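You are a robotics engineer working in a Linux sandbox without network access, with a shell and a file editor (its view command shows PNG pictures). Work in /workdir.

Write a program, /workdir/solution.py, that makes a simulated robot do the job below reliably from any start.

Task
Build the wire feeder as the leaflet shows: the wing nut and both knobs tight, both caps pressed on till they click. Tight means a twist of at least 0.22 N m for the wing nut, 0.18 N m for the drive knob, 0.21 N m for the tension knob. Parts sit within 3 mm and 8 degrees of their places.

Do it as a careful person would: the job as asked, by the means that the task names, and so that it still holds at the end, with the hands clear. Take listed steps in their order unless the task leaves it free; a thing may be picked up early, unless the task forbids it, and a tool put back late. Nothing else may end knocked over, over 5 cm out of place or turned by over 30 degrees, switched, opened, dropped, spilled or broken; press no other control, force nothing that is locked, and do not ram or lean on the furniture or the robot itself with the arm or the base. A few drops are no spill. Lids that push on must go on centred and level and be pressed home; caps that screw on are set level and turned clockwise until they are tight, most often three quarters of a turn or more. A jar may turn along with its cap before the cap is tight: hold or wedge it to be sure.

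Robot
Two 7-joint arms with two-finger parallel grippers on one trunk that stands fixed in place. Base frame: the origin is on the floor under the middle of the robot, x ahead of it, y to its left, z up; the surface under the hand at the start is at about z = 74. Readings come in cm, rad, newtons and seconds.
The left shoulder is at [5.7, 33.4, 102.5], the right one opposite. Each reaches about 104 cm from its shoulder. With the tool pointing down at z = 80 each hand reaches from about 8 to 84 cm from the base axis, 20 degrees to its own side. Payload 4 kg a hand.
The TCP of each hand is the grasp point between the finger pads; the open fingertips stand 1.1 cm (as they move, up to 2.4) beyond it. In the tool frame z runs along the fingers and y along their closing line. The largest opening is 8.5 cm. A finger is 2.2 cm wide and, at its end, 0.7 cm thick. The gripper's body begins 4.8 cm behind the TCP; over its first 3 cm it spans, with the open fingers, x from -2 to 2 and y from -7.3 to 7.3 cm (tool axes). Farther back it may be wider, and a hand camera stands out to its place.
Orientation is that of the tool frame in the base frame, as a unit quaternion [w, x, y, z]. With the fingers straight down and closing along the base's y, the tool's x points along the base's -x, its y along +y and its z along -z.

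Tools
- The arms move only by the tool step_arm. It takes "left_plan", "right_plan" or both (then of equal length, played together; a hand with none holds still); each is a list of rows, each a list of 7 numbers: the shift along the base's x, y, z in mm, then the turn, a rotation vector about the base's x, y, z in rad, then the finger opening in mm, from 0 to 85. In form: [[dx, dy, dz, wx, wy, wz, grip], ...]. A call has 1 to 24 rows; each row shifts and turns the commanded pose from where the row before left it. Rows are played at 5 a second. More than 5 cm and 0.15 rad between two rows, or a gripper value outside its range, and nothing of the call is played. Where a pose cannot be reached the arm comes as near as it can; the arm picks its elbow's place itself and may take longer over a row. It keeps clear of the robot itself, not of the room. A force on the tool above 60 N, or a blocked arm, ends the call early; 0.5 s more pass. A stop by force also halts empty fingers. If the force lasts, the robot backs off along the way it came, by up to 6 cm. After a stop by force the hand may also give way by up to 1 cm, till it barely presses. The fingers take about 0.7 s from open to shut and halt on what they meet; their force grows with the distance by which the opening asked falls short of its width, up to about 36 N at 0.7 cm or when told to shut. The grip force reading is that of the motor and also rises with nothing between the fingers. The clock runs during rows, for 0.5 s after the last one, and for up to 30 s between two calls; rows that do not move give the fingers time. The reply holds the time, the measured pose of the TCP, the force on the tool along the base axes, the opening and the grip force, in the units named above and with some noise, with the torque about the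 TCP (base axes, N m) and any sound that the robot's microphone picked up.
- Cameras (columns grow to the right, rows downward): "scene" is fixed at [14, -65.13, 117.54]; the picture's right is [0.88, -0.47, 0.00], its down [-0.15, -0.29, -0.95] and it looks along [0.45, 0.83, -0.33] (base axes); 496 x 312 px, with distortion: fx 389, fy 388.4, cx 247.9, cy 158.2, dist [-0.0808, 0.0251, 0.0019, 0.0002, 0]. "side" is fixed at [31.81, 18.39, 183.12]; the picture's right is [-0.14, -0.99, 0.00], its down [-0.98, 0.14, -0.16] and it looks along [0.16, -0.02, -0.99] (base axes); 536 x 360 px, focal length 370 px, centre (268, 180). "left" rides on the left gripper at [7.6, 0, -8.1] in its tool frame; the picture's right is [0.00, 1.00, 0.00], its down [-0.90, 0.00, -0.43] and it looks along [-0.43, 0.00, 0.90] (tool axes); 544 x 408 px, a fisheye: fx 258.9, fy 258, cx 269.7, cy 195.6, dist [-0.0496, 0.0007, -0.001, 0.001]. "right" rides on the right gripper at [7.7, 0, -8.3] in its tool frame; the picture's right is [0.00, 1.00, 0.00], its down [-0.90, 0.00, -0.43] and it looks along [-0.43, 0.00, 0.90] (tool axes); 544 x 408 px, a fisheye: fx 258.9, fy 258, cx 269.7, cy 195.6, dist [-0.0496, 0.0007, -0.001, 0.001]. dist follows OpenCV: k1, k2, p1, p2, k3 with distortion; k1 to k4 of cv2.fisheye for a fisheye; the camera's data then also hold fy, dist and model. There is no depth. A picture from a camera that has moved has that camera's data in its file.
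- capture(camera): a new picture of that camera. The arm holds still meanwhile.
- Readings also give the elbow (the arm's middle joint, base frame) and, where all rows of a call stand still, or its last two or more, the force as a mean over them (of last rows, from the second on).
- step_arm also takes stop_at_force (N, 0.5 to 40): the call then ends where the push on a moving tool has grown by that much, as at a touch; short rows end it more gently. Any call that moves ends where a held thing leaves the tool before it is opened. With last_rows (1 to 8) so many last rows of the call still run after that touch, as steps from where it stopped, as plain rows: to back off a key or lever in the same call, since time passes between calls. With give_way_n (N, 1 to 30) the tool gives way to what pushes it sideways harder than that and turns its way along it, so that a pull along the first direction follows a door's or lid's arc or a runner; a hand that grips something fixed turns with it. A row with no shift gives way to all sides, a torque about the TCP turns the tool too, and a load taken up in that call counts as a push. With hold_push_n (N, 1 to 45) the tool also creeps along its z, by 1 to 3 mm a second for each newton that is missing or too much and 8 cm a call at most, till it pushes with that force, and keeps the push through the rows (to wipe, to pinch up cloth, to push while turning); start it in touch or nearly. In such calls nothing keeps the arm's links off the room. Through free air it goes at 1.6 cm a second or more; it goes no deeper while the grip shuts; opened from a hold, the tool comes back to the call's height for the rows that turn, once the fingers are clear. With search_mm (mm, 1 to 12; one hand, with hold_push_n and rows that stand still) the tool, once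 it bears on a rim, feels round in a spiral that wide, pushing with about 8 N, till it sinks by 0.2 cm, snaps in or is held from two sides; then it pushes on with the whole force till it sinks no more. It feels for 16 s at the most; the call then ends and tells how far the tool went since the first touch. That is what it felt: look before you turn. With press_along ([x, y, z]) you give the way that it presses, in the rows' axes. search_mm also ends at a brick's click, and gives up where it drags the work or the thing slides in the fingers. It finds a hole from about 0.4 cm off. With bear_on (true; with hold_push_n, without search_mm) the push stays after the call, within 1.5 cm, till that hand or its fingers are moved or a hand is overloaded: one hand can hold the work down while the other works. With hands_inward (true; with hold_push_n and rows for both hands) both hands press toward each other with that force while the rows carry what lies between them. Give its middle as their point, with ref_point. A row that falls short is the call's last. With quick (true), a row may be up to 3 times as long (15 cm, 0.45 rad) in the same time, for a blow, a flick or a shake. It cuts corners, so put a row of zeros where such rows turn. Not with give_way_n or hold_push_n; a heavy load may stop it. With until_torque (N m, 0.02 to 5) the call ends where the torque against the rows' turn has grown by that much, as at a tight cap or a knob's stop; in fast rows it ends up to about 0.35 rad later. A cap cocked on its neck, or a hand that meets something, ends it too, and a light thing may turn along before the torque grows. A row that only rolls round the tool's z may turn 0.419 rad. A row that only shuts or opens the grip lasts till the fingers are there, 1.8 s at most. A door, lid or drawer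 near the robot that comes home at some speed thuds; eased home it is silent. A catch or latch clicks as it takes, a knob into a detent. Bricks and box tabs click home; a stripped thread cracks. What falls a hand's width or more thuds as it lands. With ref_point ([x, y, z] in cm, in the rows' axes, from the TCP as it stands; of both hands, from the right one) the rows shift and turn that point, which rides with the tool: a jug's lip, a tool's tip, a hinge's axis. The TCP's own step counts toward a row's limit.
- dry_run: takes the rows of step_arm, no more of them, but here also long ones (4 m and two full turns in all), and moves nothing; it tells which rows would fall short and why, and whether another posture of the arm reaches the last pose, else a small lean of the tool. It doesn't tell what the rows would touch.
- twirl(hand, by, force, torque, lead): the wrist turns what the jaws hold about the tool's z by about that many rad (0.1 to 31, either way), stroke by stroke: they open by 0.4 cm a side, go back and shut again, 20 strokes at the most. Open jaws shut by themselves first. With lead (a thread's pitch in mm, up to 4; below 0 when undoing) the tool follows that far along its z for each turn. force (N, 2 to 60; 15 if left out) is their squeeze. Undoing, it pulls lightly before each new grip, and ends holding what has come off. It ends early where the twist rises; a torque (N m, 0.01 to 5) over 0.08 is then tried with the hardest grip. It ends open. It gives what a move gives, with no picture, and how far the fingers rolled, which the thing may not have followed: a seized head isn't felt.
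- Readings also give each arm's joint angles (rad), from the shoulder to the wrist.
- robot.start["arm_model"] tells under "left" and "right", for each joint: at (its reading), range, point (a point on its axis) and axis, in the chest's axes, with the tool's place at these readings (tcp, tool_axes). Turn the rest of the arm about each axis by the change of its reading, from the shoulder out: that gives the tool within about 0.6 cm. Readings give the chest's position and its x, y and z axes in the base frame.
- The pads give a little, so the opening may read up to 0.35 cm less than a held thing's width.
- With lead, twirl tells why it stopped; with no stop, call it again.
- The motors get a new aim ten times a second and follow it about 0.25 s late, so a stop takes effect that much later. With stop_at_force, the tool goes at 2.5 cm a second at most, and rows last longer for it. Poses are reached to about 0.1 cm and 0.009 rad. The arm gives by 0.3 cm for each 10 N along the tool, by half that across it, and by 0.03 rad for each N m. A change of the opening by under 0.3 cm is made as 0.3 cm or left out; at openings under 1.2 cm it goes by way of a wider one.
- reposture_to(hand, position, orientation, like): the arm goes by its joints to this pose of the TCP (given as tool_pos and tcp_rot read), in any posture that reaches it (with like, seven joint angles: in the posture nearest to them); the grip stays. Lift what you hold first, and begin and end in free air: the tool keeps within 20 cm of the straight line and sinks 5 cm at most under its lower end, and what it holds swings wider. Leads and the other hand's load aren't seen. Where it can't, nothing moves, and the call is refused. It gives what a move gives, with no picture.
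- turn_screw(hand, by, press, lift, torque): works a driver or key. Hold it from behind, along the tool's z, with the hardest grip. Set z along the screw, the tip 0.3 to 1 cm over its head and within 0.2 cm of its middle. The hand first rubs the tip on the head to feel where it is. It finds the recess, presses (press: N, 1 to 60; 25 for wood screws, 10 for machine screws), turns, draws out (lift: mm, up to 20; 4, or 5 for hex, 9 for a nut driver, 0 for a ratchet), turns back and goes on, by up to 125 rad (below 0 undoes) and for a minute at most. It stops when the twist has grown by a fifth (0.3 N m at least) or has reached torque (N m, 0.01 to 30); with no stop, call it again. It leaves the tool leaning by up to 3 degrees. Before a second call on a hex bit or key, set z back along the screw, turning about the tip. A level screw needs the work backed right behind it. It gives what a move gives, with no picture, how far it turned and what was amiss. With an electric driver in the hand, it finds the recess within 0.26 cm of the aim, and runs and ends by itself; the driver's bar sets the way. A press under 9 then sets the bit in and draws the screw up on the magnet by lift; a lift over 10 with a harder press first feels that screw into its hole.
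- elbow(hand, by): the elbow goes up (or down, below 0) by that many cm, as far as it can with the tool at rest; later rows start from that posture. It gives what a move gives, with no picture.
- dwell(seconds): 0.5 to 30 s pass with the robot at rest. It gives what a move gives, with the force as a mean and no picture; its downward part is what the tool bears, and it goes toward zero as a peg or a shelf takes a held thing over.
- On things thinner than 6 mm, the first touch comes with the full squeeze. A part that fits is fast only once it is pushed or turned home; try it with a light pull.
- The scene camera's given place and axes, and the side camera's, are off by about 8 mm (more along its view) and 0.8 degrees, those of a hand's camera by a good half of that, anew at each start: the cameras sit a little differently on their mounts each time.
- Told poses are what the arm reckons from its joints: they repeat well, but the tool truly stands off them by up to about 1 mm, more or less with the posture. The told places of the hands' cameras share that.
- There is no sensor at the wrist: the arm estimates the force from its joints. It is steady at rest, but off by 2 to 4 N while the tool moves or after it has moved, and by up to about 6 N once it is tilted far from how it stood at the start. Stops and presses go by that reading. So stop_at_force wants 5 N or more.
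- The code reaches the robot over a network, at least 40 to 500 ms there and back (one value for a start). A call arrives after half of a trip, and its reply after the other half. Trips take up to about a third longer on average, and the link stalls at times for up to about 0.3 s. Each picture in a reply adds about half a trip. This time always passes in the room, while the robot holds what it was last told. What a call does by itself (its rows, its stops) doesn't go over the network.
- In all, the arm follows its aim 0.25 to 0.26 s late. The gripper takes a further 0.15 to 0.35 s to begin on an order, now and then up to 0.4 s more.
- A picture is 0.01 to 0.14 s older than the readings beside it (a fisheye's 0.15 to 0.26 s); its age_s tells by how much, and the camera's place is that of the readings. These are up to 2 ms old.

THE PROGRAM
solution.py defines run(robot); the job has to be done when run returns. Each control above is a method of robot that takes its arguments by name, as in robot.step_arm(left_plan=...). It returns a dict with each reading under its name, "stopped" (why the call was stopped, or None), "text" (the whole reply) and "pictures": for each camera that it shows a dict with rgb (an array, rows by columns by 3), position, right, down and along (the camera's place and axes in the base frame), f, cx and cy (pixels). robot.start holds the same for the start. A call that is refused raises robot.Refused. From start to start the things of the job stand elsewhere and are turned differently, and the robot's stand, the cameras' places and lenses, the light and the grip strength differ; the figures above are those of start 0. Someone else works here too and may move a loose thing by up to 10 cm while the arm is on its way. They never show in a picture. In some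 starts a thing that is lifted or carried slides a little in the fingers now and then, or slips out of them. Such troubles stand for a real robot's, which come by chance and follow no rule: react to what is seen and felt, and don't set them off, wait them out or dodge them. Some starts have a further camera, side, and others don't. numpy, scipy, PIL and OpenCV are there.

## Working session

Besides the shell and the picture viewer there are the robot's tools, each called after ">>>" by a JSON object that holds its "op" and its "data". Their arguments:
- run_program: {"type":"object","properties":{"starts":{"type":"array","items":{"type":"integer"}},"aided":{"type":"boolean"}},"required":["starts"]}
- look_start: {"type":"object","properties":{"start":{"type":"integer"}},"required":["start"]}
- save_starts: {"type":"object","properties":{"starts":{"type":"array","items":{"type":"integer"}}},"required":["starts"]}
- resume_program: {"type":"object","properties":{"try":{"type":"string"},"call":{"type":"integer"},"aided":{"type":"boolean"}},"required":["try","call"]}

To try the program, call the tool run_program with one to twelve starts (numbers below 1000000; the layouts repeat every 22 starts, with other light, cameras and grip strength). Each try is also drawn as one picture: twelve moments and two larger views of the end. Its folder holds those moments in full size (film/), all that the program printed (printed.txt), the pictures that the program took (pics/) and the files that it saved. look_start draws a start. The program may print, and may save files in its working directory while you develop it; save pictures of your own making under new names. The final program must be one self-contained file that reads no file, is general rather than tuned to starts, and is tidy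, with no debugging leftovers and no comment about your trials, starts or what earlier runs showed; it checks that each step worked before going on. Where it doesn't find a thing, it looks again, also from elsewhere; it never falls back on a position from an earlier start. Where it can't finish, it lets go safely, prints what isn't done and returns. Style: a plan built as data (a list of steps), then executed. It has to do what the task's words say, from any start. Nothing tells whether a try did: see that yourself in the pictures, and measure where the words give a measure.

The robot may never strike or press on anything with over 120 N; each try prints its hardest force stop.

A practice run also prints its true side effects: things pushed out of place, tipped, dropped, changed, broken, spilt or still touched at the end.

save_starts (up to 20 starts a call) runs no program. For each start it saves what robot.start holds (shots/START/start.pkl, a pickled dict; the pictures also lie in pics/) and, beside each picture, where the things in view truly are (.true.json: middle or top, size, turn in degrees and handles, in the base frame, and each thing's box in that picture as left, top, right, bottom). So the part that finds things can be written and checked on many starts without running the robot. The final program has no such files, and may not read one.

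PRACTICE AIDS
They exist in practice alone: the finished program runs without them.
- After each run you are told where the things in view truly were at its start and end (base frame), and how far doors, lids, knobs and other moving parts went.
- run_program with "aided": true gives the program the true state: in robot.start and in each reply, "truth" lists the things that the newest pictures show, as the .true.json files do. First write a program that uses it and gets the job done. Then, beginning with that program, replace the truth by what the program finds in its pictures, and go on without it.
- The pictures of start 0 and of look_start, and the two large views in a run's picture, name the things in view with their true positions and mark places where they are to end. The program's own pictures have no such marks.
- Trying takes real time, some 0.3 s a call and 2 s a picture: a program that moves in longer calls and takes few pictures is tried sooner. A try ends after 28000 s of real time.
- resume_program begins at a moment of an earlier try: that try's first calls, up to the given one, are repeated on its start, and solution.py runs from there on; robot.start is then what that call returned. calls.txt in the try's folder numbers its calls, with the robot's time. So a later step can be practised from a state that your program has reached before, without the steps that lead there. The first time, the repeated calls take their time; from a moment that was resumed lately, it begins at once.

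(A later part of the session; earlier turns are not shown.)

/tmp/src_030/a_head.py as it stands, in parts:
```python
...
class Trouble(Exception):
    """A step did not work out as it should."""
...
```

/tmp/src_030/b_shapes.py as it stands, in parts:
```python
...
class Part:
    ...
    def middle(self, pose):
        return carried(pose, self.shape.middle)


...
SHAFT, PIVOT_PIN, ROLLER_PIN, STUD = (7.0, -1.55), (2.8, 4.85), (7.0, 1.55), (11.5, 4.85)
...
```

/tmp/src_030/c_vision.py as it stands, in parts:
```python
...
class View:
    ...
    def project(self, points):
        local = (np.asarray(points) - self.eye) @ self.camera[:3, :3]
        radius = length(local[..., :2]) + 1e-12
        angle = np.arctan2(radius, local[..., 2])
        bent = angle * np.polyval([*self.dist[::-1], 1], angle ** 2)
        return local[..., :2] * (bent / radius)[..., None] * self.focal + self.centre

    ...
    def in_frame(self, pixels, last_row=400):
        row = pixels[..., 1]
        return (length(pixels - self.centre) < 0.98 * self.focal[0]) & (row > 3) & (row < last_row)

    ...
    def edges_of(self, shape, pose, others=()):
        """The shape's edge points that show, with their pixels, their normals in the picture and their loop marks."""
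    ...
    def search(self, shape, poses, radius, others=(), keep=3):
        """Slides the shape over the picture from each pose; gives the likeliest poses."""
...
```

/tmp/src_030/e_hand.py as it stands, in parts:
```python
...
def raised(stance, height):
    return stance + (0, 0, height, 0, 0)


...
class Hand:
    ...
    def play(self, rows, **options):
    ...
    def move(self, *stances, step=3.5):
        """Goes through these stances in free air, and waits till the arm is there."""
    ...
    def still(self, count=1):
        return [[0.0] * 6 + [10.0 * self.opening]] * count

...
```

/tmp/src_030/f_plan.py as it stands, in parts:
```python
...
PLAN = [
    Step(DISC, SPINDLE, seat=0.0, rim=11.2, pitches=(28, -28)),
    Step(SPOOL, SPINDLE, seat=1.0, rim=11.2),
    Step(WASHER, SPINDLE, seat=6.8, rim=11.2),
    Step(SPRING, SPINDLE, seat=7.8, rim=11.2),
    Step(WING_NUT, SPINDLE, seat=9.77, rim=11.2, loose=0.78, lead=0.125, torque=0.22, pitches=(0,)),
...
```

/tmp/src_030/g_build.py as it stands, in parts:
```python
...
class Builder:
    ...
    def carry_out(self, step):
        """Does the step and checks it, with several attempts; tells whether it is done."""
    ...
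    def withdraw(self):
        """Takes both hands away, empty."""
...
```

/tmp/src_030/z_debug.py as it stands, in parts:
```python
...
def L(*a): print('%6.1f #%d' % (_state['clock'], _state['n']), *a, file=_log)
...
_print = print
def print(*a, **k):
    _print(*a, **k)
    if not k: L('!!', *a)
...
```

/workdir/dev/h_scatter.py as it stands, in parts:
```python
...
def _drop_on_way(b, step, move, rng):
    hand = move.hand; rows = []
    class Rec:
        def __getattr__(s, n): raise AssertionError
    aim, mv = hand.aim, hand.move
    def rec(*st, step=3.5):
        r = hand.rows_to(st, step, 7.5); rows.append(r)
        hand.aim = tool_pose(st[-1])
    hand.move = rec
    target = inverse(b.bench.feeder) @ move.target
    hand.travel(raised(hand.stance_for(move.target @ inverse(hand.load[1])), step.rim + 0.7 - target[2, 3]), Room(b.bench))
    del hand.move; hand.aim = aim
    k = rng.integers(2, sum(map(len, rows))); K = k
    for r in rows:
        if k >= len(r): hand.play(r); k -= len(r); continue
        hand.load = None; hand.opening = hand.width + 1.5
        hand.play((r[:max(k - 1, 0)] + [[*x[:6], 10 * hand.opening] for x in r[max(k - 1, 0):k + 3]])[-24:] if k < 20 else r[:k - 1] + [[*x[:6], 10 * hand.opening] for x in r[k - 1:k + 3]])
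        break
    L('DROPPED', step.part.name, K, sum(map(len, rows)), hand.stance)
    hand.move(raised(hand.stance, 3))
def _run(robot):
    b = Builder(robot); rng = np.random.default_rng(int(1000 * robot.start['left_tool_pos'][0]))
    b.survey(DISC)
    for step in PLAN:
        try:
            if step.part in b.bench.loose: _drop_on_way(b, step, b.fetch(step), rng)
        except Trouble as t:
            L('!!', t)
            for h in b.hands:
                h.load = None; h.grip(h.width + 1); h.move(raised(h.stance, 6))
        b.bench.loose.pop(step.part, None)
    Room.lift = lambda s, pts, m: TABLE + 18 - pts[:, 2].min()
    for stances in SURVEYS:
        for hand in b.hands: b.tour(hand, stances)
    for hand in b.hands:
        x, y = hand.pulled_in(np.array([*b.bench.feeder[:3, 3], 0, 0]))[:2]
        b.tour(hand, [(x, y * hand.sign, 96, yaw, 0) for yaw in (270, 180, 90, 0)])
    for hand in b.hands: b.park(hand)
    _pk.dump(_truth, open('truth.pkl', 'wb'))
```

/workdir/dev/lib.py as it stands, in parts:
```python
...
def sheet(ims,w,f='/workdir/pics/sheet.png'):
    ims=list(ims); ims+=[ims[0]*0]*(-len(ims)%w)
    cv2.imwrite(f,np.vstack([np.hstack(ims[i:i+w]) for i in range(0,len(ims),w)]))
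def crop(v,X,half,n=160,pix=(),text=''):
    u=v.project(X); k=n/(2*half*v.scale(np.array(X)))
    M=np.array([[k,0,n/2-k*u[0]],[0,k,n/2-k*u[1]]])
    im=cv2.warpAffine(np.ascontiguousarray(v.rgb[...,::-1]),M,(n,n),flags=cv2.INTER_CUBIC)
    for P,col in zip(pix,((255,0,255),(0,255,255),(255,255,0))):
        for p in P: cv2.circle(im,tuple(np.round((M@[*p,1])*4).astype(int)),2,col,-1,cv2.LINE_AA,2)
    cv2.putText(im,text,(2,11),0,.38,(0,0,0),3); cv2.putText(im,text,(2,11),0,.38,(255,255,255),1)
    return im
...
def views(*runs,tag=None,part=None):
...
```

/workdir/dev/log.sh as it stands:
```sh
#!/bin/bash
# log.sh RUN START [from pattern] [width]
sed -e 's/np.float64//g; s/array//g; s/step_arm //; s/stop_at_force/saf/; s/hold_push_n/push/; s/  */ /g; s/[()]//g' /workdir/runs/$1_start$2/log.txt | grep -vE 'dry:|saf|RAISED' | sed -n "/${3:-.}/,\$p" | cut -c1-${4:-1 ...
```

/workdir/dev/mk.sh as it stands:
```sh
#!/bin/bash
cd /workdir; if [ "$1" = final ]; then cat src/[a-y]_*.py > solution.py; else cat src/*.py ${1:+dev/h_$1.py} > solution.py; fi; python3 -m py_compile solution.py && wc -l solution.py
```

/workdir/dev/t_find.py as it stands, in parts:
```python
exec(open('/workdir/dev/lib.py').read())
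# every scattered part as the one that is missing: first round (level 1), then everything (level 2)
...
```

```bash
cd /workdir; dev/log.sh 030 4 "WING NUT" 200 | head -24; grep -l crack runs/*/all.txt; grep -B3 -A3 "take False" runs/030_start{4,6}/log.txt | sed -e 's/np.float64//g; s/array//g; s/  */ /g; s/[()]//g' | cut -c1-220 | grep -E "#(16[0-9]|18[0-9]) "
```

```text
 359.7 #181 WING NUT plan 0.9s left stage ROUGH wing nut cost 4.8 [ 72.34 -0.78 76.54 154.15 -10. ] [ 74.29 0.85 76.55 105. -10. ] 
 365.7 #183 locate 1s True 0.5 [72.9 -0.72 74.8 ] 90 5 TRUE [72.8, -0.7, 74.8] yaw -85.0 tilt 90
 373.0 #187 take True w 3.28
 387.2 #194 WING NUT plan 0.4s left stage cost 2.3 [ 74.21 0.89 76.61 135. -20. ] [ 55.53 -11.07 76.69 225. -20. ] [ 58.08 -8.52 76.78 225. 33. ]
 393.9 #197 locate 1s False 0.63 [74.71 0.23 74.8 ] 90 -26 TRUE [74.6, 0.4, 74.8] yaw -119.0 tilt 90
 403.3 #200 WING NUT plan 0.5s right stage cost 11.6 [ 74.21 0.47 76.61 -26.16 20. ] [ 72.1 16.36 76.32 -90. -57. ] 
 411.3 #203 locate 1s False 0.45 [74.62 0.36 74.8 ] 90 -31 TRUE [74.6, 0.4, 74.8] yaw -119.0 tilt 90
 411.3 #204 WING NUT plan 0.4s right stage cost 8.3 [ 74.15 0.65 76.62 -31.18 20. ] [ 58.17 -7.82 76.32 -150. -57. ] 
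 413.8 #206 locate 1s True 0.53 [74.7 0.33 74.8 ] 90 -24 TRUE [74.6, 0.4, 74.8] yaw -119.0 tilt 90
 424.4 #212 take False w 4.87
 424.4 #213 WING NUT plan 0.4s right stage cost 11.2 [ 74.19 0.55 76.62 -23.51 20. ] [ 72.1 16.35 76.32 -90. -57. ] 
 427.0 #216 !! the wing nut is not where it was
 494.7 #251 sight 12 views 106s missing [] 
 494.7 #251 survey 107.9s [56.98 13.97 78.73] -89.98995352870624 missing []
 494.7 #251 found wing nut 2 False [78.32, -2.5 , 74.73], 123 TRUE [78.5, -2.4, 74.7] yaw -125.0 tilt 123
 531.0 #254 WING NUT plan 0.7s left stage cost 3.9 [ 78.51 -2.63 76.61 145.84 -20. ] [ 57.26 -9.34 76.51 225. -53. ] [ 55.88 -10.72 76.32 225. -57. ]
 539.5 #257 locate 3s True 0.65 [78.69 -2.54 74.73] 123 146 TRUE [78.5, -2.4, 74.7] yaw -125.0 tilt 123
 550.3 #263 take True w 3.59
 582.1 #277 WING NUT plan 0.1s right stage cost 7.4 [ 58.24 -8.36 76.61 -135. 20. ] [ 55.46 -9.5 76.32 -180. -57. ] 
 588.9 #280 locate 1s False 0.39 [55.79 -9.95 75. ] 0 -97 TRUE [55.7, -10.1, 75.0] yaw -8.0 tilt 0
 598.0 #284 WING NUT plan 0.0s left final cost 5.4 [ 55.79 -9.95 76.75 172.58 0. ] [ 56.98 21.47 92.04 180.01 0. ] 
 605.5 #287 locate 1s True 0.58 [ 55.88 -10.08 75. ] 0 -102 TRUE [55.7, -10.1, 75.0] yaw -8.0 tilt 0
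 616.2 #294 held 0.57 [-0.04, 0.12, 0. ], [ 55.82, -10.18, 75. ], -99.5 TRUE [55.7, -10.1, 75.1] yaw -8.0 tilt 0
 616.2 #294 take True w 1.68
runs/030_start4/log.txt- 331.5 #160 BRAKE SPRING plan 0.3s left final cost 6.7 [ 78.13 22.69 77.1 165. -10. ] [ 56.83 21.58 89.64 150. -10. ] 
runs/030_start4/log.txt- 337.2 #163 locate 0s True 0.66 [78.53 22.57 75. ] 0 -0 TRUE [78.4, 22.7, 75.0] yaw 40.0 tilt 0
runs/030_start4/log.txt: 337.2 #163 take False w 3.13
runs/030_start4/log.txt- 337.2 #164 BRAKE SPRING plan 0.3s left final cost 6.8 [ 78.3 22.7 77.1 150. -10. ] [ 56.83 21.58 89.64 150. -10. ] 
runs/030_start4/log.txt- 339.0 #166 locate 0s True 0.7 [78.59 22.59 75. ] 0 -0 TRUE [78.4, 22.7, 75.0] yaw 40.0 tilt 0
runs/030_start4/log.txt- 343.2 #168 step_arm {'stop_at_force': 9} [78.36, 22.71, 77.07] F [0.8, 0.9, 1.4] Tz -0.22 w 3.13 
runs/030_start6/log.txt- 366.7 #184 on_pin 0.67 [56.89, 11.56, 87.44], -90 [-0.08 0.07 0. -0.03] TRUE [57.0, 11.6, 87.6] yaw 127.0 tilt 0
runs/030_start6/log.txt- 366.7 #185 WING NUT plan 0.1s left stage cost 7.4 [ 51.2 26.75 76.61 284.94 20. ] [ 50.38 26.32 76.32 150. -57. ] 
runs/030_start6/log.txt- 372.4 #187 locate 1s True 0.56 [51.44 25.9 74.8 ] 90 -74 TRUE [51.5, 26.3, 74.8] yaw -164.0 tilt 90
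runs/030_start6/log.txt: 372.4 #187 take False w 5.0
runs/030_start6/log.txt- 372.4 #188 WING NUT plan 0.1s left stage cost 0.0 [ 51.33 26.31 76.37 105.64 0. ] [ 49.98 24.45 76.45 210. 0. ] [ 53. 26.2 76.78 210. 33. ]
```

```bash
cd /workdir; grep -E "#(18[3-9]|20[6-9]|21[0-3]) " runs/030_start4/all.txt | sed -e 's/np.float64//g; s/array//g; s/  */ /g; s/[()]//g' | cut -c1-250; cat > /tmp/t3.py <<'EOF'
exec(open('/workdir/dev/lib.py').read())
D=[d for d in views('030_start4',tag='locate',part='wing nut')]
sheet([crop(d['v'],d['p'].middle(d['known']),7,300,[d['v'].edges_of(d['p'].shape,d['known'])[1]][:0],str(d['n'])) for d in D[:8]],4)
EOF
python3 /tmp/t3.py
```

```text
 368.0 #184 step_arm {} [ 0.88 0.32 -9.95 -0. -0. 0.02] 1 [72.44, -0.74, 82.52] F [1.2, 0.2, 1.4] T [-0.02, 0.15, 0.03] w 4.24 0.0
 371.0 #185 step_arm {'stop_at_force': 9} [ -0.03 0.02 -59.95 0. -0. -0. ] 12 [72.46, -0.72, 76.51] F [0.7, 0.4, 1.5] T [0.03, 0.14, 0.13] w 4.24 0.0
 371.8 #186 step_arm {} [ 0. 0. 0. 0. -0. 0.] 1 [72.5, -0.74, 76.56] F [0.7, 0.4, 1.7] T [0.04, 0.13, 0.15] w 4.24 0.1
 373.0 #187 step_arm {} [0. 0. 0. 0. 0. 0.] 1 [72.5, -0.74, 76.57] F [0.6, 0.5, 1.7] T [0.03, 0.14, 0.14] w 3.28 28.4
 374.3 #188 step_arm {} [ 0.5 -0.05 50.76 0. -0. 0. ] 3 [72.47, -0.69, 81.58] F [0.8, 0.3, 0.1] T [0.04, 0.15, -0.04] w 3.28 28.8
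 379.8 #189 step_arm {} [18.34 15.2 0.12 -0.1 0.11 -0.87] 24 [74.44, 0.77, 81.58] F [0.6, 0.2, -0.1] T [0.2, 0.17, -0.07] w 3.28 29.0
 415.9 #207 step_arm {} [ 0.72 -1.05 -10.13 0. -0. 0.13] 2 [74.17, 0.51, 82.62] F [1.2, -0.9, 0.8] T [0.09, 0.26, -0.07] w 5.04 0.1
 419.1 #208 step_arm {'stop_at_force': 9} [ 0.06 0.13 -60.01 -0. 0. 0. ] 13 [74.15, 0.56, 76.54] F [1.4, -1.4, 1.5] T [0.11, 0.29, 0.12] w 5.0 0.1
 419.9 #209 step_arm {} [ 0. 0. 0. 0. -0. 0.] 1 [74.16, 0.58, 76.61] F [1.4, -1.4, 1.7] T [0.11, 0.29, 0.11] w 5.0 0.0
 421.8 #210 step_arm {} [0. 0. 0. 0. 0. 0.] 1 [74.21, 0.61, 76.79] F [0.7, -0.5, 3.4] T [-0.13, 0.26, -0.03] w 1.55 29.1
 423.2 #211 step_arm {} [0. 0. 0. 0. 0. 0.] 1 [74.18, 0.55, 76.59] F [1.2, -0.2, 1.2] T [0.06, 0.18, -0.07] w 4.87 0.1
 424.4 #212 step_arm {} [-0. -0.11 29.74 -0. -0. -0. ] 3 [74.11, 0.56, 79.55] F [1.5, -1.1, -0.8] T [0.14, 0.21, -0.14] w 4.87 0.1
```

```bash
cd /workdir; python3 - <<'EOF'
s=open('dev/h_scatter.py').read()
s=s[:s.index('def _run(robot)')].replace("    hand.move(raised(hand.stance, 3))\n","    hand.play(hand.still(3))\n    raise Trouble('dropped on purpose')\n")
s+='''
_rng = None
_aim = Builder.aim
_dropped = set()
def _aim2(b, step, move):
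    if step not in _dropped:
        _dropped.add(step)
        if _rng.random() < 0.65: _drop_on_way(b, step, move, _rng)
    return _aim(b, step, move)
Builder.aim = _aim2
Builder.tighten = lambda b, step: None
Builder.press = lambda b, step: None
def _run(robot):
    global _rng
    _rng = np.random.default_rng(int(1000 * robot.start['left_tool_pos'][0]) + int(robot.start['pictures']['left']['rgb'].sum()))
    b = Builder(robot); failed = set()
    for step in PLAN:
        if step.at in failed or STUD in failed and step.at in (ROLLER_PIN, PIVOT_PIN): continue
        if not b.carry_out(step): failed.add(step.at); L('!! GAVE UP', step.part.name); b.withdraw()
    b.withdraw()
'''
open('dev/h_drops.py','w').write(s)
EOF
sed -i 's/^def print(\*a, \*\*k):/def print(*a, **k):\n    if not k and "on purpose" in str(a[0]): return/' src/z_debug.py
cat > dev/tr.sh <<'EOF'
#!/bin/bash
# tr.sh RUN: troubles of each start
for d in /workdir/runs/$1_start*; do echo "== ${d##*/}"; grep -E "${2:-DROPPED|!!|WRONG|   found|ROUGH|take False|END|Traceback|Error}" $d/log.txt | sed -e 's/np.float64//g; s/array//g; s/  */ /g; s/[()]//g; s/^ *[0-9.]* //; s/ \]/]/g; s/\[ /[/g' | cut -c1-${3:-170}; done
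EOF
chmod +x dev/tr.sh; dev/mk.sh drops
```

```text
1927 solution.py
```

>>> {"op": "run_program", "data": {"starts": [7,8,9], "aided": true}}

```text
start 7: the program ran to its end; ended at 5192 s after 2270 calls; force stops 0; side effects: none; picture: runs/031_start7/film.png
truly, at the start (base frame, cm): brake disc middle [72.5, 20.4, 74.5], turned -172.0 degrees; small wire spool middle [61.2, 27.3, 76.9], turned 22.0 degrees; spool washer middle [43.3, 33.6, 74.5], turned 157.0 degrees; brake spring middle [72.6, 29.9, 75.0], turned 26.0 degrees; inlet guide middle [72.1, -15.4, 75.3], turned 164.0 degrees; outlet guide middle [53.6, -21.1, 75.3], turned -132.0 degrees; shaft spacer middle [61.7, -28.0, 74.5], turned -152.0 degrees; drive roll middle [35.7, -16.6, 74.6], turned -167.0 degrees; pressure arm middle [73.1, -1.1, 75.5], turned -140.0 degrees; pressure roller middle [40.3, -2.2, 74.6], turned -157.0 degrees; wing nut middle [77.7, 7.9, 74.8], turned 10.0 degrees; drive knob middle [71.6, -28.6, 75.4], turned 147.0 degrees; roller cap middle [69.6, -23.4, 74.7], turned -19.0 degrees; pivot cap middle [63.4, -14.7, 74.8], turned 16.0 degrees; tension knob middle [71.4, 11.9, 75.5], turned -109.0 degrees; short tube middle [54.3, -33.7, 75.2], turned 0.0 degrees
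truly, at the end (base frame, cm): brake disc middle [56.9, 11.5, 79.3], turned 142.0 degrees; small wire spool middle [57.0, 11.5, 82.7], turned 7.0 degrees; spool washer middle [57.0, 11.4, 86.1], turned 156.0 degrees; brake spring middle [57.0, 11.6, 87.6], turned 16.0 degrees; inlet guide middle [57.0, 1.9, 80.1], turned -90.0 degrees; outlet guide middle [57.0, -8.1, 80.1], turned -91.0 degrees; shaft spacer middle [55.5, -3.0, 79.3], turned -79.0 degrees; drive roll middle [55.5, -3.0, 80.4], turned -179.0 degrees; pressure arm middle [59.8, -3.6, 81.2], turned -110.0 degrees; pressure roller middle [40.3, -2.2, 74.6], turned -157.0 degrees; wing nut middle [57.0, 11.5, 90.4], turned -3.0 degrees; drive knob middle [70.0, -14.2, 75.2], turned -110.0 degrees; roller cap middle [69.6, -23.4, 74.7], turned -19.0 degrees; pivot cap middle [65.9, -27.1, 74.8], turned -39.0 degrees; tension knob middle [71.4, 11.9, 75.5], turned -109.0 degrees; magnet middle [47.5, 47.0, 75.7], turned -90.0 degrees
the brake spring is not where it was
the drive knob is not where it was
the drive knob is not where it was
the drive knob is not where it was
the drive knob is not where it was
the drive knob is not where it was
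the drive knob is not where it was
the drive knob is not where it was
the drive knob is not where it was
the drive knob is not where it was
no way to take the pressure arm was found
no way to take the pressure arm was found
no way to take the pressure arm was found
no way to take the pressure arm was found
no way to take the pressure arm was found
no way to take the pressure arm was found
no way to take the pressure arm was found
no way to take the pressure arm was found
no way to take the pressure arm was found

start 8: the program ran to its end; ended at 2160 s after 992 calls; force stops 0; side effects: none; picture: runs/031_start8/film.png
truly, at the start (base frame, cm): brake disc middle [68.5, 27.2, 74.5], turned -26.0 degrees; small wire spool middle [44.7, 27.1, 76.9], turned -58.0 degrees; spool washer middle [69.2, 35.1, 74.5], turned -103.0 degrees; brake spring middle [54.4, 30.0, 75.0], turned -22.0 degrees; inlet guide middle [50.4, -18.8, 75.3], turned -95.0 degrees; outlet guide middle [67.3, -30.9, 75.3], turned -103.0 degrees; shaft spacer middle [69.5, 12.3, 74.5], turned -15.0 degrees; drive roll middle [55.4, -29.0, 74.6], turned 111.0 degrees; pressure arm middle [71.6, -4.0, 75.5], turned 60.0 degrees; pressure roller middle [66.5, -15.5, 74.6], turned -146.0 degrees; wing nut middle [67.5, 18.6, 74.8], turned -78.0 degrees; drive knob middle [46.7, -13.5, 75.4], turned -77.0 degrees; roller cap middle [46.0, -20.5, 74.7], turned -127.0 degrees; pivot cap middle [80.5, -25.4, 74.8], turned -147.0 degrees; tension knob middle [78.7, -16.5, 75.5], turned 4.0 degrees; magnet middle [47.5, 47.0, 75.7], turned -90.0 degrees
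truly, at the end (base frame, cm): brake disc middle [57.0, 11.5, 79.3], turned -4.0 degrees; small wire spool middle [57.0, 11.6, 82.7], turned -29.0 degrees; spool washer middle [57.1, 11.5, 86.1], turned -103.0 degrees; brake spring middle [57.0, 11.6, 87.6], turned -40.0 degrees; inlet guide middle [57.0, 1.9, 80.1], turned -91.0 degrees; outlet guide middle [57.0, -8.1, 80.1], turned -90.0 degrees; shaft spacer middle [55.4, -3.0, 79.3], turned 87.0 degrees; drive roll middle [55.4, -3.0, 80.4], turned 90.0 degrees; pressure arm middle [60.3, -3.1, 80.3], turned -90.0 degrees; pressure roller middle [58.6, -2.9, 80.4], turned 125.0 degrees; wing nut middle [57.0, 11.5, 90.4], turned -1.0 degrees; drive knob middle [55.5, -3.0, 83.0], turned -49.0 degrees; roller cap middle [58.6, -2.9, 81.9], turned -153.0 degrees; pivot cap middle [61.8, 1.2, 80.7], turned -154.0 degrees; tension knob middle [61.8, -7.5, 82.0], turned 30.0 degrees; magnet middle [47.5, 47.0, 75.7], turned -90.0 degrees
the spool slipped out of the fingers
the brake spring is not where it was
the drive knob is not where it was

start 9: the program ran to its end; ended at 4042 s after 1832 calls; force stops 0; side effects: none; picture: runs/031_start9/film.png
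truly, at the start (base frame, cm): brake disc middle [73.3, 29.4, 74.5], turned -53.0 degrees; small wire spool middle [57.6, 25.1, 76.9], turned 98.0 degrees; spool washer middle [35.8, 11.2, 74.5], turned -100.0 degrees; brake spring middle [38.2, -5.0, 75.0], turned 147.0 degrees; inlet guide middle [79.1, -21.4, 75.3], turned -39.0 degrees; outlet guide middle [75.9, -12.4, 75.3], turned 176.0 degrees; shaft spacer middle [72.9, -23.8, 74.5], turned -54.0 degrees; drive roll middle [67.6, -24.8, 74.6], turned -49.0 degrees; pressure arm middle [72.7, -6.1, 75.5], turned -5.0 degrees; pressure roller middle [44.8, -23.6, 74.6], turned -66.0 degrees; wing nut middle [69.7, 4.7, 74.8], turned -164.0 degrees; drive knob middle [69.7, -35.2, 75.4], turned -126.0 degrees; roller cap middle [79.2, 10.8, 74.7], turned 147.0 degrees; pivot cap middle [55.3, -25.9, 74.8], turned 143.0 degrees; tension knob middle [60.4, -28.9, 75.5], turned 103.0 degrees; magnet middle [47.5, 42.0, 75.7], turned -90.0 degrees
truly, at the end (base frame, cm): 
the spool is not where it was
the spool was not found
the spool was not found
the spool was not found
the spool was not found
the spool was not found
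the spool was not found
the spool was not found
the spool was not found
the pressure roller slipped out of the fingers
the roller cap met something as it was set down
```

```bash
cd /workdir; dev/tr.sh 031 "" 150 | grep -v "no way" | awk '!(/drive knob/ && n++>14) && !(/arm/ && m++>5)'
```

```text
== 031_start7
#118 take False w 3.2
#122 !! the brake spring is not where it was
#156 found brake spring 2 False [65.42, 31.61, 75.], 0 TRUE [65.4, 31.4, 75.0] yaw 16.0 tilt 0
#208 take False w 2.95
#240 DROPPED inlet guide 9 28 [61.43 -11.6 87.46 -162.86 0.08]
#275 found inlet guide 1 False [56.42, -14.24, 75.3], 180 TRUE [56.4, -14.4, 75.3] yaw 2.0 tilt 180
#349 DROPPED shaft spacer 3 21 [60.82 -24.25 81.58 -94.21 0.08]
#383 found shaft spacer 1 False [61.58, -27.9 , 74.5], 0 TRUE [61.6, -28.0, 74.5] yaw -155.0 tilt 0
#413 DROPPED drive roll 3 19 [38.84 -14.46 81.57 -167.83 0.13]
#448 found drive roll 1 False [35.51, -17.64, 74.6], 0 TRUE [35.5, -17.8, 74.6] yaw -168.0 tilt 0
#478 DROPPED drive knob 18 23 [55.56 -2.9 88.16 -134.61 0.11]
#513 sight 12 views 7s missing [] WRONG 'drive knob', [61.97, 15.99, 80.03], 66, 'TRUE [70.0, -14.2, 75.2] yaw -110.0 tilt 72'
#513 found drive knob 1 False [61.97, 15.99, 80.03], 66 TRUE [70.0, -14.2, 75.2] yaw -110.0 tilt 72
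#517 DRIVE KNOB plan 2.4s left stage ROUGH drive knob cost 3.2 [63.42 16.26 82.06 197.16 10.] [61.06 23.22 77.27 195. 10.] 
#520 !! the drive knob is not where it was
#577 sight 20 views 54s missing [] WRONG 'drive knob', [58.88, 5.52, 80.03], 66, 'TRUE [70.0, -14.2, 75.2] yaw -110.0 tilt 72'
#577 found drive knob 2 False [58.88, 5.52, 80.03], 66 TRUE [70.0, -14.2, 75.2] yaw -110.0 tilt 72
#580 DRIVE KNOB plan 2.6s left stage ROUGH drive knob cost 11.1 [58.76 5.26 82.06 100.67 10.] [69.12 5.53 77.27 30. 10.] 
#583 !! the drive knob is not where it was
#691 sight 40 views 79s missing [] WRONG 'drive knob', [58.41, -8.39, 80.1], 90, 'TRUE [70.0, -14.2, 75.2] yaw -110.0 tilt 72'
#691 found drive knob 3 False [58.41, -8.39, 80.1], 90 TRUE [70.0, -14.2, 75.2] yaw -110.0 tilt 72
#692 DRIVE KNOB plan 2.2s right stage ROUGH drive knob cost 7.5 [59.01 -8.39 81.7 -179.31 0.] [54.36 -13.92 76.91 -105. 0.] 
#695 DRIVE KNOB plan 1.8s right stage ROUGH drive knob cost 8.3 [57.99 -8.77 81.64 -215.3 0.] [54.5 -16.67 76.85 -105. 0.] 
#697 !! the drive knob is not where it was
#805 sight 40 views 78s missing [] WRONG 'drive knob', [64.97, -39.38, 75.3], 90, 'TRUE [70.0, -14.2, 75.2] yaw -110.0 tilt 72'
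#1381 DROPPED pressure arm 15 21 [60.34 -7.34 87.17 -89.68 0.16]
#1440 found pressure arm 2 False [56.59, -12.4 , 74.94], 158 TRUE [59.8, -3.6, 81.2] yaw -110.0 tilt 22
#1499 found pressure arm 3 False [56.76, -12.21, 74.94], 158 TRUE [59.8, -3.6, 81.2] yaw -110.0 tilt 22
#1609 found pressure arm 4 False [65.17, -12.07, 74.94], 158 TRUE [59.8, -3.6, 81.2] yaw -110.0 tilt 22
#1718 found pressure arm 5 False [56.8 , -12.11, 74.94], 158 TRUE [59.8, -3.6, 81.2] yaw -110.0 tilt 22
#1827 found pressure arm 6 False [65.12, -12.05, 74.94], 158 TRUE [59.8, -3.6, 81.2] yaw -110.0 tilt 22
#2270 END cpu 3144
== 031_start8
#67 DROPPED brake disc 10 28 [62.2 21.6 88.91 147.84 -0.28]
#134 DROPPED spool 5 21 [48.5 22.28 88.14 130.71 0.26]
#167 found spool 1 False [47.59, 26.24, 76.9], 0 TRUE [47.6, 26.2, 76.9] yaw -63.0 tilt 0
#180 !! the spool slipped out of the fingers
#238 sight 20 views 49s missing [] WRONG 'brake spring', [80.12, 31.77, 75.], 0, 'TRUE [55.0, 30.3, 75.0] yaw -13.0 tilt 0'
#238 found spool 2 False [50.77, 26.04, 76.9], 0 TRUE [50.8, 26.0, 76.9] yaw -60.0 tilt 0
#278 BRAKE SPRING plan 0.7s left stage ROUGH brake spring cost 9.6 [79.51 32.38 77.1 135. -10.] [73.24 33. 77.11 180. -10.] 
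#281 !! the brake spring is not where it was
#314 found brake spring 1 False [55.03, 30.32, 75.], 0 TRUE [55.0, 30.3, 75.0] yaw -13.0 tilt 0
#370 DROPPED wing nut 10 26 [62.03 17.8 90.58 105.27 0.09]
#403 found wing nut 2 False [70.17, 17.99, 74.8], 90 TRUE [70.2, 17.9, 74.8] yaw 111.0 tilt 90
#416 take False w 4.91
#502 DROPPED shaft spacer 16 25 [57.66 3.78 91.64 125.74 0.16]
#536 found shaft spacer 1 False [60.83, -0.79, 79.3], 0 TRUE [60.9, -0.9, 79.3] yaw 57.0 tilt 180
#810 DROPPED pivot cap 18 31 [59.52 -8.72 89.22 -158.1 -0.32]
#845 found pivot cap 1 False [56.3 , -14.89, 74.78], 0 TRUE [56.3, -15.0, 74.8] yaw -140.0 tilt 0
#888 DROPPED tension knob 8 23 [64.48 -19.6 83.06 -164.94 0.02]
#947 found tension knob 2 False [62.63, -22.75, 75.6], 90 TRUE [62.7, -22.8, 75.5] yaw 178.0 tilt 90
#972 take False w 4.68
#992 END cpu 375
== 031_start9
#67 DROPPED brake disc 16 32 [60.02 15.63 92.79 141.72 0.14]
#139 DROPPED spool 14 20 [57.07 9.31 99.52 122.51 -0.1]
#172 found spool 1 False [57.39, 23.65, 76.9], 0 TRUE [57.3, 23.7, 76.9] yaw -87.0 tilt 180
#179 !! the spool is not where it was
#288 !! the spool was not found
#395 !! the spool was not found
#505 !! the spool was not found
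#615 !! the spool was not found
#726 !! the spool was not found
#835 !! the spool was not found
#948 !! the spool was not found
#1059 !! the spool was not found
#1059 !! GAVE UP spool
#1076 DROPPED inlet guide 19 26 [57.6 -5.2 88.36 -265.38 -0.18]
#1112 sight 12 views 59s missing ['spool'] WRONG 'inlet guide', [58.09, -5.11, 79.6], 90, 'TRUE [57.4, -5.4, 80.1] yaw -85.0 tilt 0'
#1112 found inlet guide 1 False [58.09, -5.11, 79.6], 90 TRUE [57.4, -5.4, 80.1] yaw -85.0 tilt 0
#1113 INLET GUIDE plan 1.3s right stage ROUGH inlet guide cost 4.9 [58.52 -5.28 81.19 -195.78 0.] [44.92 -1.8 76.4 -150. 0.] 
#1116 INLET GUIDE plan 1.0s right stage ROUGH inlet guide cost 3.9 [57.52 -5.44 82.25 -84.78 0.] [44.4 -2.03 77.46 -165. 0.] 
#1165 DROPPED outlet guide 18 28 [58.58 -13.09 87.57 -110.36 0.09]
#1200 sight 12 views 45s missing [] WRONG 'spool', [57.75, 24.41, 79.], 90, 'TRUE [57.3, 23.7, 76.9] yaw -87.0 tilt 180'
#1200 found outlet guide 1 False [51.35, -27.55, 74.8], 90 TRUE [51.2, -27.5, 74.8] yaw -91.0 tilt 90
#1254 DROPPED shaft spacer 9 20 [60.88 -17.22 86.48 -128.56 -0.]
#1288 found shaft spacer 1 False [63.43, -21.6 , 74.5], 0 TRUE [63.3, -21.7, 74.5] yaw -61.0 tilt 0
#1317 DROPPED drive roll 8 18 [60.07 -15.64 86.79 -126.67 -0.2]
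#1351 found drive roll 1 False [62.79, -20.26, 74.6], 0 TRUE [62.7, -20.4, 74.6] yaw -47.0 tilt 0
#1411 !! the pressure roller slipped out of the fingers
#1445 found pressure roller 1 False [45.19, -23.82, 74.6], 0 TRUE [45.1, -23.9, 74.6] yaw -63.0 tilt 0
#1474 DROPPED pivot cap 6 22 [56.68 -18.96 86.58 -149.84 0.25]
#1509 found pivot cap 1 False [59.26, -24.62, 74.77], 180 TRUE [59.2, -24.7, 74.8] yaw -27.0 tilt 180
#1569 DROPPED roller cap 11 33 [62.59 14.02 91.19 165.05 -0.1]
#1604 found roller cap 1 False [62.04, 15.61, 74.7], 0 TRUE [61.9, 15.5, 74.8] yaw 75.0 tilt 90
#1618 take False w 3.08
#1629 take False w 3.08
#1640 take False w 3.08
#1651 take False w 3.08
#1662 take False w 3.08
#1673 take False w 3.08
#1684 take False w 3.08
#1689 ROLLER CAP plan 1.3s left stage ROUGH roller cap cost 0.4 [62.8 15.56 76.59 90.26 0.] [62. 18. 76.6 75. 0.] 
#1699 !! the roller cap met something as it was set down
#1765 sight 20 views 41s missing [] WRONG 'roller cap', [67.08, 18.08, 74.85], 90, 'TRUE [62.1, 17.8, 76.2] yaw 72.0 tilt 90' 'spool', [57.82, 24.25, 
#1765 found roller cap 1 False [67.08, 18.08, 74.85], 90 TRUE [62.1, 17.8, 76.2] yaw 72.0 tilt 90
#1832 END cpu 1182
```

```bash
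cd /workdir; cat > /tmp/t3.py <<'EOF'
exec(open('/workdir/dev/lib.py').read())
D=[d for d in views('031_start7') if 478<d['n']<521]
ims=[]
for d in D:
    v=d['v']
    if v.in_frame(v.project(np.array([70,-14.2,75.2])),300): ims.append(crop(v,[70,-14.2,75.2],5,200,text=str(d['n'])))
ims=ims[:9]+[crop(D[-1]['v'],[61.97,15.99,80],5,200,text='loc')]
D=[d for d in views('031_start9') if 1569<d['n']<1700 and d['tag']!='tour']
ims+=[crop(d['v'],[61.9,15.5,74.8],3,200,text=d['tag']+str(d['n'])) for d in D[:4]+D[-1:]]
sheet(ims,5)
EOF
python3 /tmp/t3.py; dev/log.sh 031 9 "#1604" 200 | head -12;  dev/log.sh 031 9 "#1684" 200 | head -8; grep -E "#(161[0-8]|169[0-9]) " runs/031_start9/all.txt | sed -e 's/np.float64//g; s/array//g; s/  */ /g; s/[()]//g' | cut -c1-200
```

```text
3616.2 #1604 sight 12 views 40s missing ['spool'] 
3616.2 #1604 survey 42.1s [57.01 -0.92 78.75] -90.06772764071154 missing ['spool']
3616.2 #1604 found roller cap 1 False [62.04, 15.61, 74.7 ], 0 TRUE [61.9, 15.5, 74.8] yaw 75.0 tilt 90
3652.9 #1607 ROLLER CAP plan 0.3s left final cost 6.2 [62.04 15.61 76.6 90. 0. ] [ 58.55 -7.92 83.66 164.93 0. ] 
3659.1 #1610 locate 0s True 0.7 [61.94 15.59 74.7 ] 0 -0 TRUE [61.9, 15.5, 74.8] yaw 75.0 tilt 90
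3666.2 #1616 held 0.01 None TRUE [62.0, 15.3, 74.8] yaw 91.0 tilt 90
3668.7 #1618 take False w 3.08
3668.7 #1619 ROLLER CAP plan 0.3s left final cost 6.3 [61.94 15.59 76.6 90. 0. ] [ 58.55 -7.92 83.66 179.93 0. ] 
3671.2 #1622 locate 0s True 0.71 [62.09 15.6 74.7 ] 0 -0 TRUE [62.0, 15.4, 74.8] yaw 91.0 tilt 90
3677.5 #1627 held 0.11 None TRUE [62.1, 15.4, 75.0] yaw 96.0 tilt 89
3680.3 #1629 take False w 3.08
3680.3 #1630 ROLLER CAP plan 0.4s left final cost 6.2 [62.09 15.6 76.6 90. 0. ] [ 58.55 -7.92 83.66 194.93 0. ] 
3739.1 #1684 take False w 3.08
3739.1 #1685 ROLLER CAP plan 0.4s left final cost 6.2 [62.71 15.62 76.6 90. 0. ] [ 58.55 -7.92 83.66 164.93 0. ] 
3741.6 #1688 locate 0s False 0.68 [62.8 15.56 74.85] 90 0 TRUE [62.8, 15.4, 74.8] yaw 90.0 tilt 90
3741.6 #1689 ROLLER CAP plan 1.3s left stage ROUGH roller cap cost 0.4 [62.8 15.56 76.59 90.26 0. ] [62. 18. 76.6 75. 0. ] 
3744.7 #1691 locate 0s True 0.78 [62.79 15.52 74.85] 90 -0 TRUE [62.8, 15.4, 74.8] yaw 90.0 tilt 90
3751.5 #1695 take True w 1.44
3758.6 #1699 !! the roller cap met something as it was set down
3892.6 #1765 sight 20 views 41s missing [] WRONG 'roller cap', [67.08, 18.08, 74.85], 90, 'TRUE [62.1, 17.8, 76.2] yaw 72.0 tilt 90' 'spool', [57.82, 24.25, 79. ], 90, 'TRUE [57.3, 23.8, 76.9] yaw -87
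3660.2 #1611 step_arm {} [ -1.15 -0.41 -10.44 -0. -0. -0. ] 1 [61.97, 15.63, 82.58] F [-1.4, -1.4, -0.1] T [0.33, -0.35, -0.08] w 3.08 0.0
3663.2 #1612 step_arm {'stop_at_force': 9} [ -0.1 -0.11 -59.93 0. 0. -0. ] 12 [61.97, 15.67, 76.7] F [-0.7, -0.1, 1.2] T [0.1, -0.26, 0.01] w 3.08 0.1
3664.0 #1613 step_arm {} [ 0. 0. 0. 0. 0. -0.] 1 [61.97, 15.65, 76.73] F [-0.8, 0.0, 1.2] T [0.08, -0.27, 0.01] w 3.08 0.1
3664.8 #1614 step_arm {} [-0.1 -0.17 -0.38 0. 0. -0. ] 1 [61.94, 15.54, 76.62] F [0.3, 1.8, 1.2] T [-0.06, -0.19, 0.0] w 3.08 0.0
3666.2 #1615 step_arm {} [0. 0. 0. 0. 0. 0.] 1 [61.96, 15.62, 76.59] F [0.2, 2.0, 2.1] T [-0.14, -0.22, -0.14] w 1.44 40.2
3667.5 #1617 step_arm {} [0. 0. 0. 0. 0. 0.] 1 [61.96, 15.63, 76.59] F [0.2, 1.4, 1.6] T [-0.05, -0.19, -0.19] w 3.08 0.1
3668.7 #1618 step_arm {} [ 0.22 0.53 29.83 -0. 0. 0. ] 3 [62.04, 15.6, 79.65] F [-2.6, 0.5, 1.2] T [0.02, -0.59, -0.25] w 3.08 0.0
3744.7 #1690 step_arm {} [ 1.02 -0.32 -0.13 -0. -0. 0.01] 1 [62.75, 15.59, 83.54] F [-0.1, -0.8, 0.8] T [0.2, -0.17, -0.04] w 2.75 0.1
3746.3 #1692 step_arm {} [ 0.04 -0.5 -9.86 0. -0. -0.01] 1 [62.78, 15.48, 82.61] F [-0.6, -0.9, 0.5] T [0.15, -0.26, -0.04] w 2.09 0.1
3749.5 #1693 step_arm {'stop_at_force': 9} [ 0.03 0.12 -60.07 0. -0. -0. ] 13 [62.79, 15.54, 76.56] F [-3.3, -0.5, 0.5] T [0.21, -0.67, -0.04] w 2.09 0.1
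3750.3 #1694 step_arm {} [0. 0. 0. 0. 0. 0.] 1 [62.82, 15.52, 76.62] F [-3.2, -0.5, 0.5] T [0.22, -0.66, -0.04] w 2.09 0.1
3751.5 #1695 step_arm {} [0. 0. 0. 0. 0. 0.] 1 [62.82, 15.52, 76.63] F [-3.3, -0.4, 0.5] T [0.22, -0.67, -0.03] w 1.44 39.7
3753.1 #1696 step_arm {} [ 0.22 -0.01 83.04 -0. 0. 0. ] 5 [62.73, 15.57, 84.97] F [-1.2, 0.2, 0.3] T [0.19, -0.36, -0.27] w 1.44 39.7
3754.2 #1697 step_arm {} [-7.63 24.56 -0.2 0. 0. -0.25] 3 [61.99, 17.96, 84.91] F [-0.7, 0.6, 0.9] T [0.08, -0.33, -0.14] w 1.44 40.2
3755.4 #1698 step_arm {} [ 0.12 0.09 -42.64 -0. 0. -0. ] 3 [62.01, 17.99, 80.54] F [-1.1, -0.2, 0.8] T [0.22, -0.36, -0.08] w 1.44 40.1
3758.6 #1699 step_arm {'stop_at_force': 6} [ 0.06 0. -42.7 -0. 0. -0. ] 15 [62.09, 17.82, 77.92] F [-1.2, -0.5, 0.3] T [0.18, -0.31, -0.07] w 1.44 39.7
```

View /workdir/pics/sheet.png

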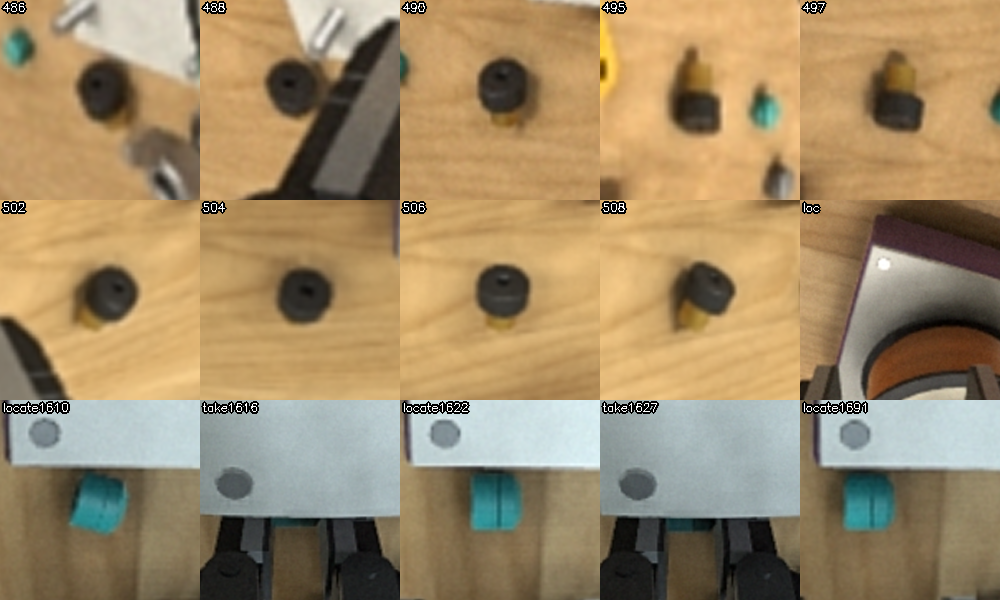

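```bash
cd /workdir; cat > /tmp/w.py <<'EOF'
import glob,re,collections
W=collections.defaultdict(list)
for f in glob.glob('/workdir/runs/0[23][0-9]_*/log.txt'):
    if f.split('/')[-2]<'025': continue
    for l in open(f):
        m=re.search(r'#\d+ ([A-Z ]+) plan \S+ \w+ (\w+)',l)
        if m: cur=m[1],m[2]
        m=re.search(r'take True w (\S+)',l)
        if m and cur[1]=='final': W[cur[0]].append(float(m[1]))
for k,v in W.items(): print(k,len(v),min(v),sorted(v)[len(v)//2],max(v))
EOF
python3 /tmp/w.py; grep "#1699 " runs/031_start9/all.txt | cut -c150-500
```

```text
BRAKE DISC 23 4.25 4.35 4.41
SPOOL 22 3.27 3.36 3.41
SPOOL WASHER 20 3.48 3.55 3.6
BRAKE SPRING 20 1.72 1.75 1.82
WING NUT 17 1.67 1.68 1.68
INLET GUIDE 20 1.58 1.6 1.61
OUTLET GUIDE 20 1.58 1.6 1.61
SHAFT SPACER 20 2.11 2.2 2.21
DRIVE ROLL 21 2.92 2.96 3.01
DRIVE KNOB 19 2.52 2.59 2.61
PRESSURE ARM 20 2.2 2.2 2.21
PRESSURE ROLLER 19 2.83 2.88 2.89
PIVOT CAP 19 1.95 1.96 2.01
ROLLER CAP 18 1.67 1.68 1.68
TENSION KNOB 17 3.08 3.17 3.2
0.07] w 1.44 39.7
```

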